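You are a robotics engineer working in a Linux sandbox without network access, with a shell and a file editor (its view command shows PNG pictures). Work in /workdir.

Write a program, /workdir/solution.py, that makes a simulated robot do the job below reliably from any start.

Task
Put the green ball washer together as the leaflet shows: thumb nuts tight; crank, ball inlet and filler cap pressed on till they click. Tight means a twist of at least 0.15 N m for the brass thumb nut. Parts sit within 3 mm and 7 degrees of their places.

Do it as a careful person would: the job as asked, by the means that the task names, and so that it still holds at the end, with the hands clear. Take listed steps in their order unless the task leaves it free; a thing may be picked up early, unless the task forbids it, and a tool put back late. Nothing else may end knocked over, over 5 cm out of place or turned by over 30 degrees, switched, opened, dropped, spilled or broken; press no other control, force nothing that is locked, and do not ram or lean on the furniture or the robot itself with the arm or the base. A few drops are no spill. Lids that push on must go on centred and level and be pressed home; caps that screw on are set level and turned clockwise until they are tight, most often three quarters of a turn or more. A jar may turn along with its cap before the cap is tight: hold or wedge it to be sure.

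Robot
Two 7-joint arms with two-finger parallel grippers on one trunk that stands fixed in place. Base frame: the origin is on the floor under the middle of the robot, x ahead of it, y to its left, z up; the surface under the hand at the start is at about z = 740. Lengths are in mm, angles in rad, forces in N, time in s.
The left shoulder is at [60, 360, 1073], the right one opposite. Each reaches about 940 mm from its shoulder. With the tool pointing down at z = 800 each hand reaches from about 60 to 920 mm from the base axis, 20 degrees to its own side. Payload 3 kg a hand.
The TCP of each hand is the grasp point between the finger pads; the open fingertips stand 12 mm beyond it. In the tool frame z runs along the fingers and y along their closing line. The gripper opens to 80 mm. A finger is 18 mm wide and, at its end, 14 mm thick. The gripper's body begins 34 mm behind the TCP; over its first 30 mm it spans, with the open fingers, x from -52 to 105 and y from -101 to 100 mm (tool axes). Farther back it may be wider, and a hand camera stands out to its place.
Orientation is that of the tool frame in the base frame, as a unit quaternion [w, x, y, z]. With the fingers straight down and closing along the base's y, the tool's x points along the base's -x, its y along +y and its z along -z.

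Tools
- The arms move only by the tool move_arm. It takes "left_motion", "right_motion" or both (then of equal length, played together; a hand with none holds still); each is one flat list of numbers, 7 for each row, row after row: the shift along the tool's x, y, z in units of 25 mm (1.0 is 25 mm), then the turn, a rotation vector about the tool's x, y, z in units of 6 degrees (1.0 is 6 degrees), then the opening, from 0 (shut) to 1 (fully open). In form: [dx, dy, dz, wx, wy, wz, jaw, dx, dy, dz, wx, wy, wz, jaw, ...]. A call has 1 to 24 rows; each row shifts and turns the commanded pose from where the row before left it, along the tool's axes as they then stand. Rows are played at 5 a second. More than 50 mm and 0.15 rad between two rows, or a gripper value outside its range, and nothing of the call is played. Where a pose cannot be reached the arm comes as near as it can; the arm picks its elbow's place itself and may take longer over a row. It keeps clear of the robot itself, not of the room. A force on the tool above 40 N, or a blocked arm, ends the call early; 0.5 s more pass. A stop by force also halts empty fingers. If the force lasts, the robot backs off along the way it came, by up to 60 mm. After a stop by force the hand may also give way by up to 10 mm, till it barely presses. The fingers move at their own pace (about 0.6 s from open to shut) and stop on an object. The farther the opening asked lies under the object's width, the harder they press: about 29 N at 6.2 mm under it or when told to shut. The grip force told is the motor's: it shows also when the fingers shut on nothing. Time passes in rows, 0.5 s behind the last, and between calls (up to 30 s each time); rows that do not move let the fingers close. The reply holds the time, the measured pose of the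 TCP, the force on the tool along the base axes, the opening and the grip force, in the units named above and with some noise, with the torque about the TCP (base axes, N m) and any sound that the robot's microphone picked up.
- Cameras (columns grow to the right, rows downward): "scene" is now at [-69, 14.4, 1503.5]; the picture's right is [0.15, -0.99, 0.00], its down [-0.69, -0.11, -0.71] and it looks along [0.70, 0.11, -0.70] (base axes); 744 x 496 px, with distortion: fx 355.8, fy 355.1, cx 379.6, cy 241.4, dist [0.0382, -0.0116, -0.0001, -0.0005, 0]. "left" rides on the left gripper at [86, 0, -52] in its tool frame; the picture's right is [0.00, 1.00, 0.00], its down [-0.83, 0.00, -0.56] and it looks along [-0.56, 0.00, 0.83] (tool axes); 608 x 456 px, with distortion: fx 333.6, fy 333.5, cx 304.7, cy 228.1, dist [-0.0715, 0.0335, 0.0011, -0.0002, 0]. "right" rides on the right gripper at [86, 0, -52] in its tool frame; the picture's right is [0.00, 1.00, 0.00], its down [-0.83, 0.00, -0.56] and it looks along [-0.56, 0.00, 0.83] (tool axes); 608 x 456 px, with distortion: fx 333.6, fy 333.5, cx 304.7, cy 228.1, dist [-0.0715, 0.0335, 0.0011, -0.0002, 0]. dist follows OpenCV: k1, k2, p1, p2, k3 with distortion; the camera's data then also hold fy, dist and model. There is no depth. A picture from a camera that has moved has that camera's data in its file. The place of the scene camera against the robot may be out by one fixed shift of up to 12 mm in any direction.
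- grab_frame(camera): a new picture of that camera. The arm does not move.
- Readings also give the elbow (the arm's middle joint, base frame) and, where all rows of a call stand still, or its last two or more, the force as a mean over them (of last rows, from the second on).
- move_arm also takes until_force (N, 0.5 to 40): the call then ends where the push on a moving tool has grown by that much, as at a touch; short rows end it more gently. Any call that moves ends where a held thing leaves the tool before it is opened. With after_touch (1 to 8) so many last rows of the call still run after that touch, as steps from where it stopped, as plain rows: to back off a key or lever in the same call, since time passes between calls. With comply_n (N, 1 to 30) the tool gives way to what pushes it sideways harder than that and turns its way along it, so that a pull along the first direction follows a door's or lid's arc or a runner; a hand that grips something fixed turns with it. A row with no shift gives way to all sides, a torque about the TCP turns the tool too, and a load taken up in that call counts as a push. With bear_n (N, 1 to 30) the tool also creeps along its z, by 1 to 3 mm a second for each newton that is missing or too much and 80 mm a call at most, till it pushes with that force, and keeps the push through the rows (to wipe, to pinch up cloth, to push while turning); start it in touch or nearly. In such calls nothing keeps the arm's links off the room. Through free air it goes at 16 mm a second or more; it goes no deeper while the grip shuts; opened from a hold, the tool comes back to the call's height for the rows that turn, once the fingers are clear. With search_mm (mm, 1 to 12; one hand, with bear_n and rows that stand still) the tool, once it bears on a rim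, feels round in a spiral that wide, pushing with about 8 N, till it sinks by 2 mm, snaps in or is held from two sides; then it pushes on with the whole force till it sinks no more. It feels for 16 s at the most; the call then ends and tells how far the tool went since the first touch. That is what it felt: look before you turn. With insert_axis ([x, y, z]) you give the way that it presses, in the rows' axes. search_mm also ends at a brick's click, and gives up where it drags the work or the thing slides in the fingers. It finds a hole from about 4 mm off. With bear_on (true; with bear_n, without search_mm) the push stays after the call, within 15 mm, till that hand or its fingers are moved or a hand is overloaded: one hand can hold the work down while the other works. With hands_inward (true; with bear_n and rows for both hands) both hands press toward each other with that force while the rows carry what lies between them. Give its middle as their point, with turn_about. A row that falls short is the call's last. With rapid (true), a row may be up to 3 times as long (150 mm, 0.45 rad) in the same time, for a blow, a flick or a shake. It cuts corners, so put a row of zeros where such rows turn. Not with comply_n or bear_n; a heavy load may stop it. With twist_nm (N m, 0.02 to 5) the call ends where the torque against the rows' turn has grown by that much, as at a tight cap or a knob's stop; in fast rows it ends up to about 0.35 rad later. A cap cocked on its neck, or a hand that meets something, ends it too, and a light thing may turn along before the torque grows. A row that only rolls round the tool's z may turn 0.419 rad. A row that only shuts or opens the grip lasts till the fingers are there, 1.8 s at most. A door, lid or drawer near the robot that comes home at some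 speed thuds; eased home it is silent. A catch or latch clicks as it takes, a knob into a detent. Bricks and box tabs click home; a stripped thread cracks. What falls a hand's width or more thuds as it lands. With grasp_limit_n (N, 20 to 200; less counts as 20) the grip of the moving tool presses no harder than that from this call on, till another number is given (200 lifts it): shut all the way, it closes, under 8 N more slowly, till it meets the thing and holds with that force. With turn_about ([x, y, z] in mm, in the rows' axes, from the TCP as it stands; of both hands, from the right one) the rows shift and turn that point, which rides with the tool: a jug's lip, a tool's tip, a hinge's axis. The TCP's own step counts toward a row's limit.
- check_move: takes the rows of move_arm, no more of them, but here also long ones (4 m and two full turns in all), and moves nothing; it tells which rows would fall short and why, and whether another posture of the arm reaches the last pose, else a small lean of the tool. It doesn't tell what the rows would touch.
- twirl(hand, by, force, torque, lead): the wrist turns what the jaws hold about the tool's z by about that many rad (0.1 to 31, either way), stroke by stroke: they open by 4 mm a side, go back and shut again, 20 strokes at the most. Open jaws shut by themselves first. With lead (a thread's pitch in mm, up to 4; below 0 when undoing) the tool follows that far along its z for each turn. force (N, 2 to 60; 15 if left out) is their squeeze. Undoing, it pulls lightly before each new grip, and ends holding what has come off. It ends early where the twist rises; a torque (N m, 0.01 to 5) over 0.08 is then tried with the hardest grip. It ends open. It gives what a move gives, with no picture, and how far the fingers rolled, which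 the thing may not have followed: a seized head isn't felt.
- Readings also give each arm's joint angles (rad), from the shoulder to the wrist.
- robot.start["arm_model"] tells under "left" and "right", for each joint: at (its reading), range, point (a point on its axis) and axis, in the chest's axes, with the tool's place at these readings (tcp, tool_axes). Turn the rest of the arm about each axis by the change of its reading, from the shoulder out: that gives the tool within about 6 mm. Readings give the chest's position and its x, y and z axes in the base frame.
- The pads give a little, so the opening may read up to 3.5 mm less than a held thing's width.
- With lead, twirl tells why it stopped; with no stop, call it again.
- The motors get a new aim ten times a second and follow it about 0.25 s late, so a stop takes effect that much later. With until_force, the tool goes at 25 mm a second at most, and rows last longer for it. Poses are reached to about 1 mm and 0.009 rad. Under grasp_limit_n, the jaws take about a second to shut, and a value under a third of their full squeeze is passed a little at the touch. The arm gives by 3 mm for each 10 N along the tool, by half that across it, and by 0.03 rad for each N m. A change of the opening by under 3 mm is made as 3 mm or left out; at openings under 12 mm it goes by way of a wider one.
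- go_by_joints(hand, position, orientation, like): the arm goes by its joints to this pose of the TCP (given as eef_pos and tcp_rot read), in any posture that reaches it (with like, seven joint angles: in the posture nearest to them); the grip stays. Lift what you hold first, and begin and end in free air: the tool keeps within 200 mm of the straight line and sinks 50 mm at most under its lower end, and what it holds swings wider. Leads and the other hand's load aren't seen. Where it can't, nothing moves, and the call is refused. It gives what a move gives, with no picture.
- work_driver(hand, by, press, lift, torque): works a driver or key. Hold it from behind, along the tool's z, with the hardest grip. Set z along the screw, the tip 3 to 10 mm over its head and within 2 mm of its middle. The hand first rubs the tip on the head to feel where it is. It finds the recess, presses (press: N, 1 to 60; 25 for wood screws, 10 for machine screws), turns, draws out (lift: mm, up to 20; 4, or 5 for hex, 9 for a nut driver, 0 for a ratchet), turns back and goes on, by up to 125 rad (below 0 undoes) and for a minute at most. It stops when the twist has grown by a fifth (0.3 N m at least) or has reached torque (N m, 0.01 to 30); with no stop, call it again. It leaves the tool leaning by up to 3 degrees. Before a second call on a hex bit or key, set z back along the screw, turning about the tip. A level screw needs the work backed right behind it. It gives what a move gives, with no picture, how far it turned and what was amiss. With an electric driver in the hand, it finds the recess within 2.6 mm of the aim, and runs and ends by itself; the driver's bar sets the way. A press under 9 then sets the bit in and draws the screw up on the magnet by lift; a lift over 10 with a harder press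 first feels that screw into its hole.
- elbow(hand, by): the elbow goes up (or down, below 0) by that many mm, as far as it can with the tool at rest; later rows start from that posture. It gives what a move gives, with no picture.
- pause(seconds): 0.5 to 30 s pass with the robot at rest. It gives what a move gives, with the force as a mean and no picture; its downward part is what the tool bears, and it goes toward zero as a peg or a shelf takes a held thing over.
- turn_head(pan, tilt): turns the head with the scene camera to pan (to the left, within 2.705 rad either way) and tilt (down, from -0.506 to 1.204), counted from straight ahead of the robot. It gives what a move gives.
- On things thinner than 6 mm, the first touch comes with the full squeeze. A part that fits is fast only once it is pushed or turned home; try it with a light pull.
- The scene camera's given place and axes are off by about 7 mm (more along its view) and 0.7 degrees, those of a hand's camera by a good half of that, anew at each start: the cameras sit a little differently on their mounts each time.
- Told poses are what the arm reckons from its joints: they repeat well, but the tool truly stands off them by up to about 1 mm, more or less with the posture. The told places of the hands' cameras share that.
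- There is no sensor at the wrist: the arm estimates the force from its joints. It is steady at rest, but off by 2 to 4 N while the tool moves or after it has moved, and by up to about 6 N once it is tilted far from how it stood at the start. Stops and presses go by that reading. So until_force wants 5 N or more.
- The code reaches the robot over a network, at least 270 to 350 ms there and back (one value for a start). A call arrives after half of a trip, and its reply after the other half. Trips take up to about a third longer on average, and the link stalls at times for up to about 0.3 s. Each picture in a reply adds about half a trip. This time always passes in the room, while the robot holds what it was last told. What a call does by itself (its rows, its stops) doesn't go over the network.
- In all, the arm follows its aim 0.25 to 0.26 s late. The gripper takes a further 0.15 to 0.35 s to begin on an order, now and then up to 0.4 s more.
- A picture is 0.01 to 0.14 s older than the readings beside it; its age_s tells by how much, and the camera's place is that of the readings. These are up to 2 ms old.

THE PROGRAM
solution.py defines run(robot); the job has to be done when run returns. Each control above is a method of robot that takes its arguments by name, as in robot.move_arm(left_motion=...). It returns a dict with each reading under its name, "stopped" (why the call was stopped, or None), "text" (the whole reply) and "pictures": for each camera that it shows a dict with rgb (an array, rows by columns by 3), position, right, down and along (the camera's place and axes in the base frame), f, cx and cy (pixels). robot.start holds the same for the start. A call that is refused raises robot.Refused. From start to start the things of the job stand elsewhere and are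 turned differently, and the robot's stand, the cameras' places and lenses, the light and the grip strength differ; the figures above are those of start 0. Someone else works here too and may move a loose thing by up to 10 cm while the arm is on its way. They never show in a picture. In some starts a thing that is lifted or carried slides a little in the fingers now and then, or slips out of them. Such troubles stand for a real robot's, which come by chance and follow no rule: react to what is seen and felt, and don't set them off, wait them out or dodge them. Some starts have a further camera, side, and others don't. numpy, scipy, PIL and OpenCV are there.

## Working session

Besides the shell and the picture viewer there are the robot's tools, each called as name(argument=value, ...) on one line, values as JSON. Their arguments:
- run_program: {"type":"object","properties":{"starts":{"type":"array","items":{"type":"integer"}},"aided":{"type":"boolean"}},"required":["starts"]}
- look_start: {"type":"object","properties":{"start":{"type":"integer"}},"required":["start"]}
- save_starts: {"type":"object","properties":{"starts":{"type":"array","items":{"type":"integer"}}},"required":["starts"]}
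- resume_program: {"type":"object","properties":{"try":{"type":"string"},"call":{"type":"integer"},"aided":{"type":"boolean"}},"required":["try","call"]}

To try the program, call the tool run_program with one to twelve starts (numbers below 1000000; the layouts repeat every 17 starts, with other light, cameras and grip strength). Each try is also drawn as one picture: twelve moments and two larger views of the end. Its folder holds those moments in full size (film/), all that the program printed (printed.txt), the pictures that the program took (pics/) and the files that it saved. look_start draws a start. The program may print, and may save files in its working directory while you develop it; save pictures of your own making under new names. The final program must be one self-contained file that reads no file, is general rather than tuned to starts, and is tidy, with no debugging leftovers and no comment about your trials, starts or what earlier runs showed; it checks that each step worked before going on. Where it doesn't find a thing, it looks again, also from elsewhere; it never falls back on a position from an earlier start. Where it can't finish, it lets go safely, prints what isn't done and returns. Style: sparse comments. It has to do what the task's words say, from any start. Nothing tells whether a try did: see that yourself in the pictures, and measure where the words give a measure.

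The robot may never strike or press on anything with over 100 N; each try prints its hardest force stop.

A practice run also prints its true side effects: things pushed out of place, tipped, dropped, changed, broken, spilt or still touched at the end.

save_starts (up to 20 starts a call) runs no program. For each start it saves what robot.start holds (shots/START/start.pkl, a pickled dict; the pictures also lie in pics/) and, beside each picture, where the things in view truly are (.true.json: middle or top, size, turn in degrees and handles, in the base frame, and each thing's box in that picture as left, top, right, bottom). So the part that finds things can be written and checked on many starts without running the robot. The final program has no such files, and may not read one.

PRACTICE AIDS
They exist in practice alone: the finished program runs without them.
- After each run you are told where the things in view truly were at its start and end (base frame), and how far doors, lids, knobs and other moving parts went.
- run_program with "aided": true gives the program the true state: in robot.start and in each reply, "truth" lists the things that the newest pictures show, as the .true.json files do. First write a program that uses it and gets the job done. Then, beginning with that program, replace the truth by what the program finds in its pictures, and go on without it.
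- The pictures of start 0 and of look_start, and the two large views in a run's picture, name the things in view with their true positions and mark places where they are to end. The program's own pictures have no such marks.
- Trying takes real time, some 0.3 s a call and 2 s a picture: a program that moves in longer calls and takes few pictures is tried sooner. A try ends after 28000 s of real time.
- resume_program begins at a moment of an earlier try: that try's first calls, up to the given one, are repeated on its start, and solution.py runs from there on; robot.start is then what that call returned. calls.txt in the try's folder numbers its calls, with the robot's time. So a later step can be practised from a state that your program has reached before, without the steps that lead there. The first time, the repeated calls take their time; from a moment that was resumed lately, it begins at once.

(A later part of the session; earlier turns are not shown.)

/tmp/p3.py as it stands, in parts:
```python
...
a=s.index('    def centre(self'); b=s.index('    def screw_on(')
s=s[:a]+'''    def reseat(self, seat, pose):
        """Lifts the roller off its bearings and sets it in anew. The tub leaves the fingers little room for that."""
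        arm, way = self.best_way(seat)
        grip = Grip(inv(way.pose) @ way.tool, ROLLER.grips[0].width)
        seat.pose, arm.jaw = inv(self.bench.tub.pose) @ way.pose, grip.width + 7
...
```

View /workdir/v/a.png

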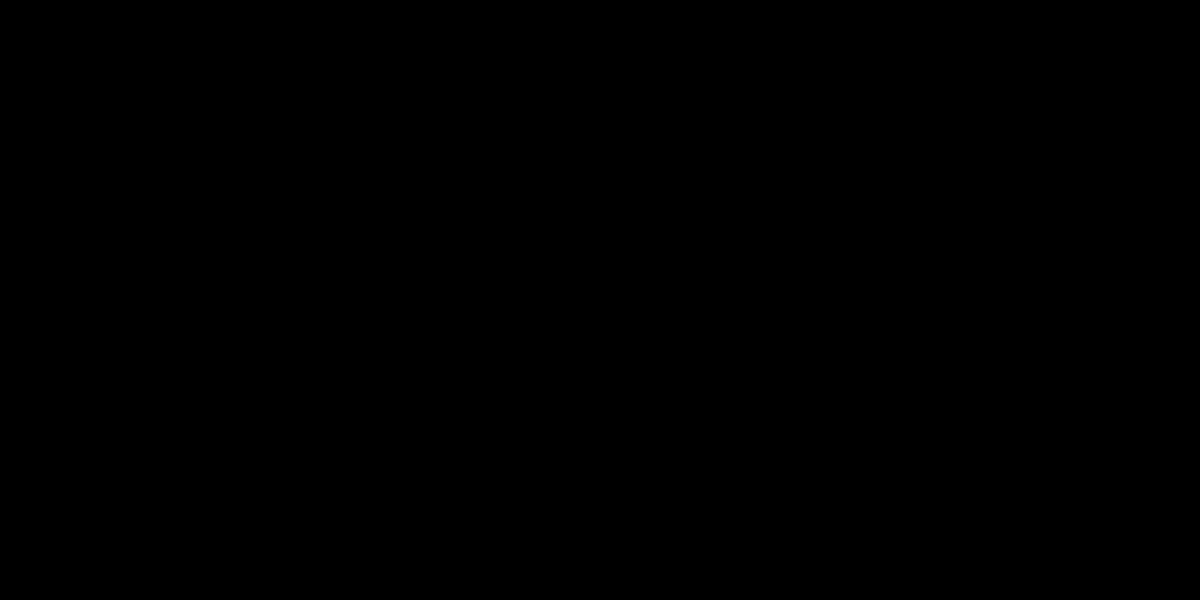

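```bash
cd /workdir && python3 -c "
from PIL import Image,ImageDraw
m=Image.new('RGB',(1216,912))
for i,n in enumerate(('706_left','726_left','729_left','736_left')):
    im=Image.open(f'runs/052_start236/pics/{n}.png').convert('RGB').rotate(180); ImageDraw.Draw(im).text((3,3),n,fill=(255,0,0)); m.paste(im,(608*(i%2),456*(i//2)))
m.save('v/a.png')"; grep -n "finds no thread" -B22 -A6 src/i_job.py | head -90
```

```text
231-            seat.tries += 1
232-            rise = max(room_for(bench, tool(0), arm.width + 6, bench.cloud(), seat.drop)[0], seat.gap)
233-            goal = shift(*way * (rise - seat.entry - 3)) @ arm.aim
234-            near = shift(*9 * way) @ goal
235-            arm.play(line(arm.aim, near, 25) + line(near, goal, 10), touching=True, until_force=8)
236-            print('   rise', rise, 'left', round(left(), 1))  #dbg
237-            if left() > max(rise + 2.5, seat.short) and seat.kind is not ROLLER:
238-                arm.search(-way, 3 + attempt)
239-                print('   SEARCHED', (arm.pose - tool(0))[:3, 3])  #dbg
240-                arm.feel(shift(*way * (rise - left())) @ arm.aim, 8, 10)
241-            beside = np.linalg.norm(np.cross((arm.pose - tool(0))[:3, 3], way)) > (8 if seat.kind is LID else 4.8)
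242-            if left() < max(rise + 2.5, seat.short) and not beside:
243-                return left()
244-            arm.move(shift(*way * (seat.entry + 10 - left())) @ arm.aim, 25)
245-        raise Trouble(f'the {seat.name} does not go in')
246-
247-    def insert(self, arm, seat):
248-        arm.clicked = False
249-        left = self.enter(arm, seat)
250-        if seat.kind is NUT and left < 2.5:
251-            arm.rise(seat.entry + 10)
252-            arm.grip, arm.origin = arm.grip @ NUT.flip, arm.origin._replace(pose=arm.origin.pose @ NUT.flip)
253:            raise Trouble('the thumb nut finds no thread, so it is upside down')
254-        if seat.kind is CRANK and not arm.clicked:
255-            self.squeeze_on(arm)
256-        elif seat.press and not arm.clicked:
257-            arm.feel(shift(z=-22) @ arm.aim, 25, 10)
258-            print('   pressed', (arm.pose @ arm.grip - self.home(seat))[:3, 3], arm.clicked)  #dbg
259-        seat.thing, seat.arm, seat.fast = arm.held, arm, seat.press and arm.clicked
```

View /workdir/v/a.png

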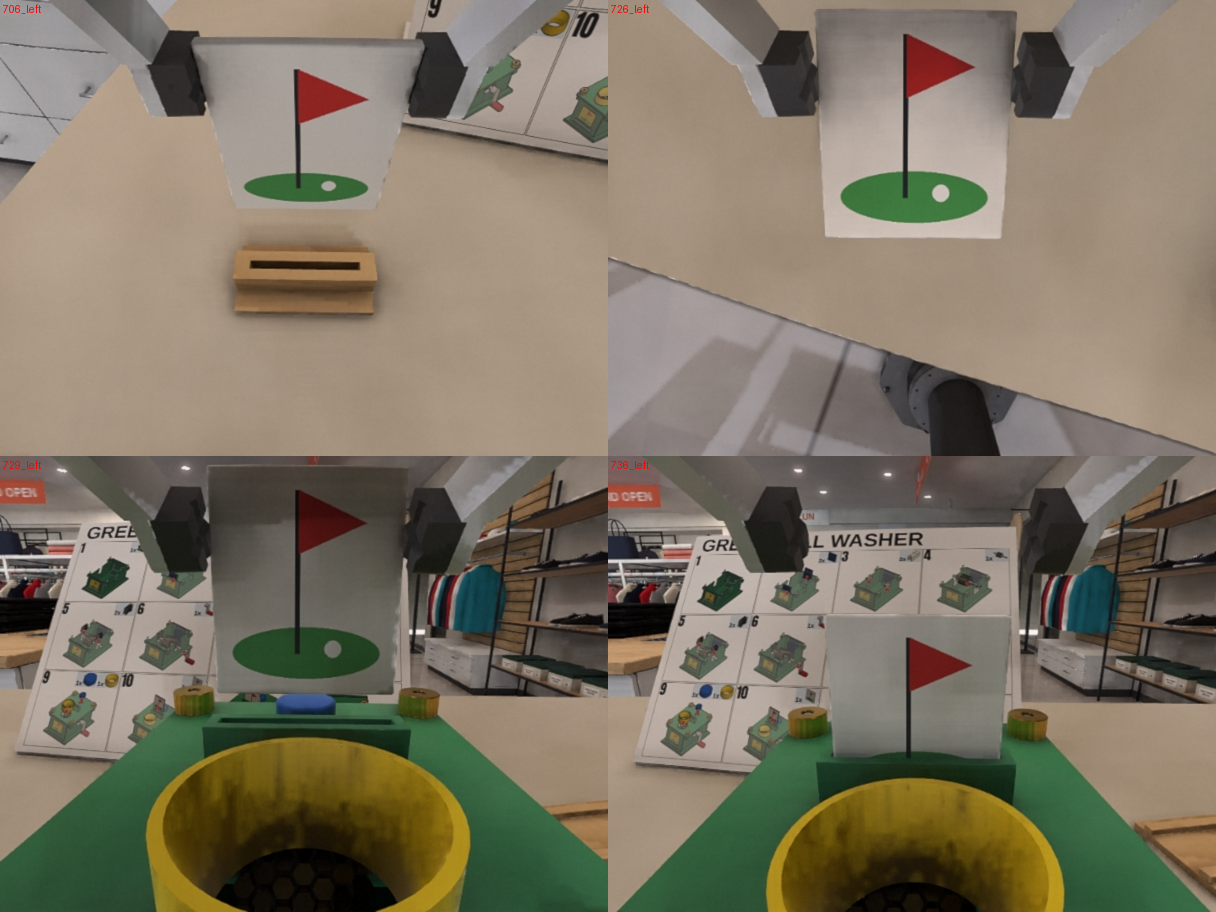

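```bash
cd /workdir && python3 -c "
import glob
from PIL import Image,ImageDraw
m=Image.new('RGB',(4*456,3*342))
for r,s in enumerate((238,240,241)):
    fs=sorted(f for f in glob.glob(f'runs/052_start{s}/pics/*.png') if 'scene' not in f and 'side' not in f)
    for i,f in enumerate([fs[-11],fs[-6],fs[-2],fs[-1]]):
        im=Image.open(f).convert('RGB').resize((456,342)); ImageDraw.Draw(im).text((3,3),f'{s} '+f.split('/')[-1],fill=(255,0,0)); m.paste(im,(456*i,342*r))
m.save('v/a.png')"; cmp solution.py runs/052_start241/solution.py && echo "solution.py is the tested file"; grep -c "dbg\|traceback\|turn_head\|open(" solution.py; python3 -m pyflakes solution.py 2>&1 | head -5; grep -h "slipped" runs/052_start2{21,3?,4?}/printed.txt | wc -l; grep -l "slipped" runs/052_start*/printed.txt
```

```text
solution.py is the tested file
0
python3.13: No module named pyflakes
7
runs/052_start221/printed.txt
runs/052_start235/printed.txt
runs/052_start236/printed.txt
runs/052_start238/printed.txt
```

View /workdir/v/a.png

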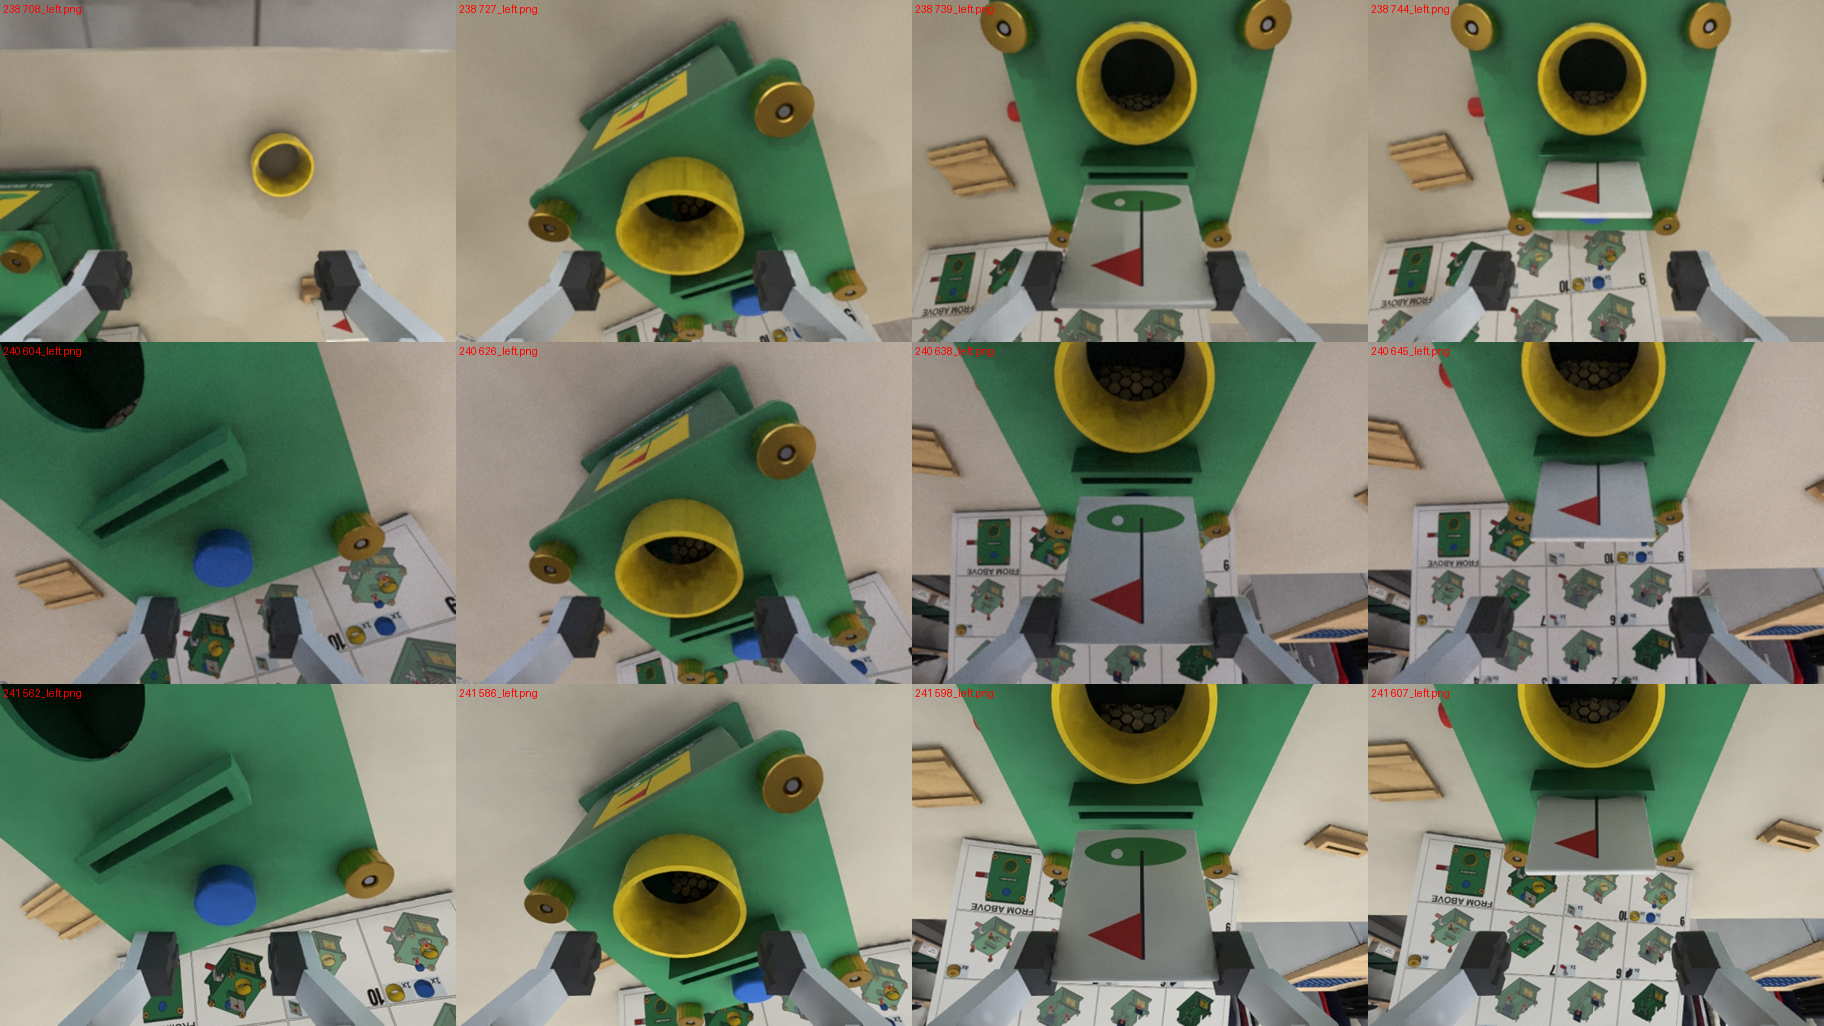

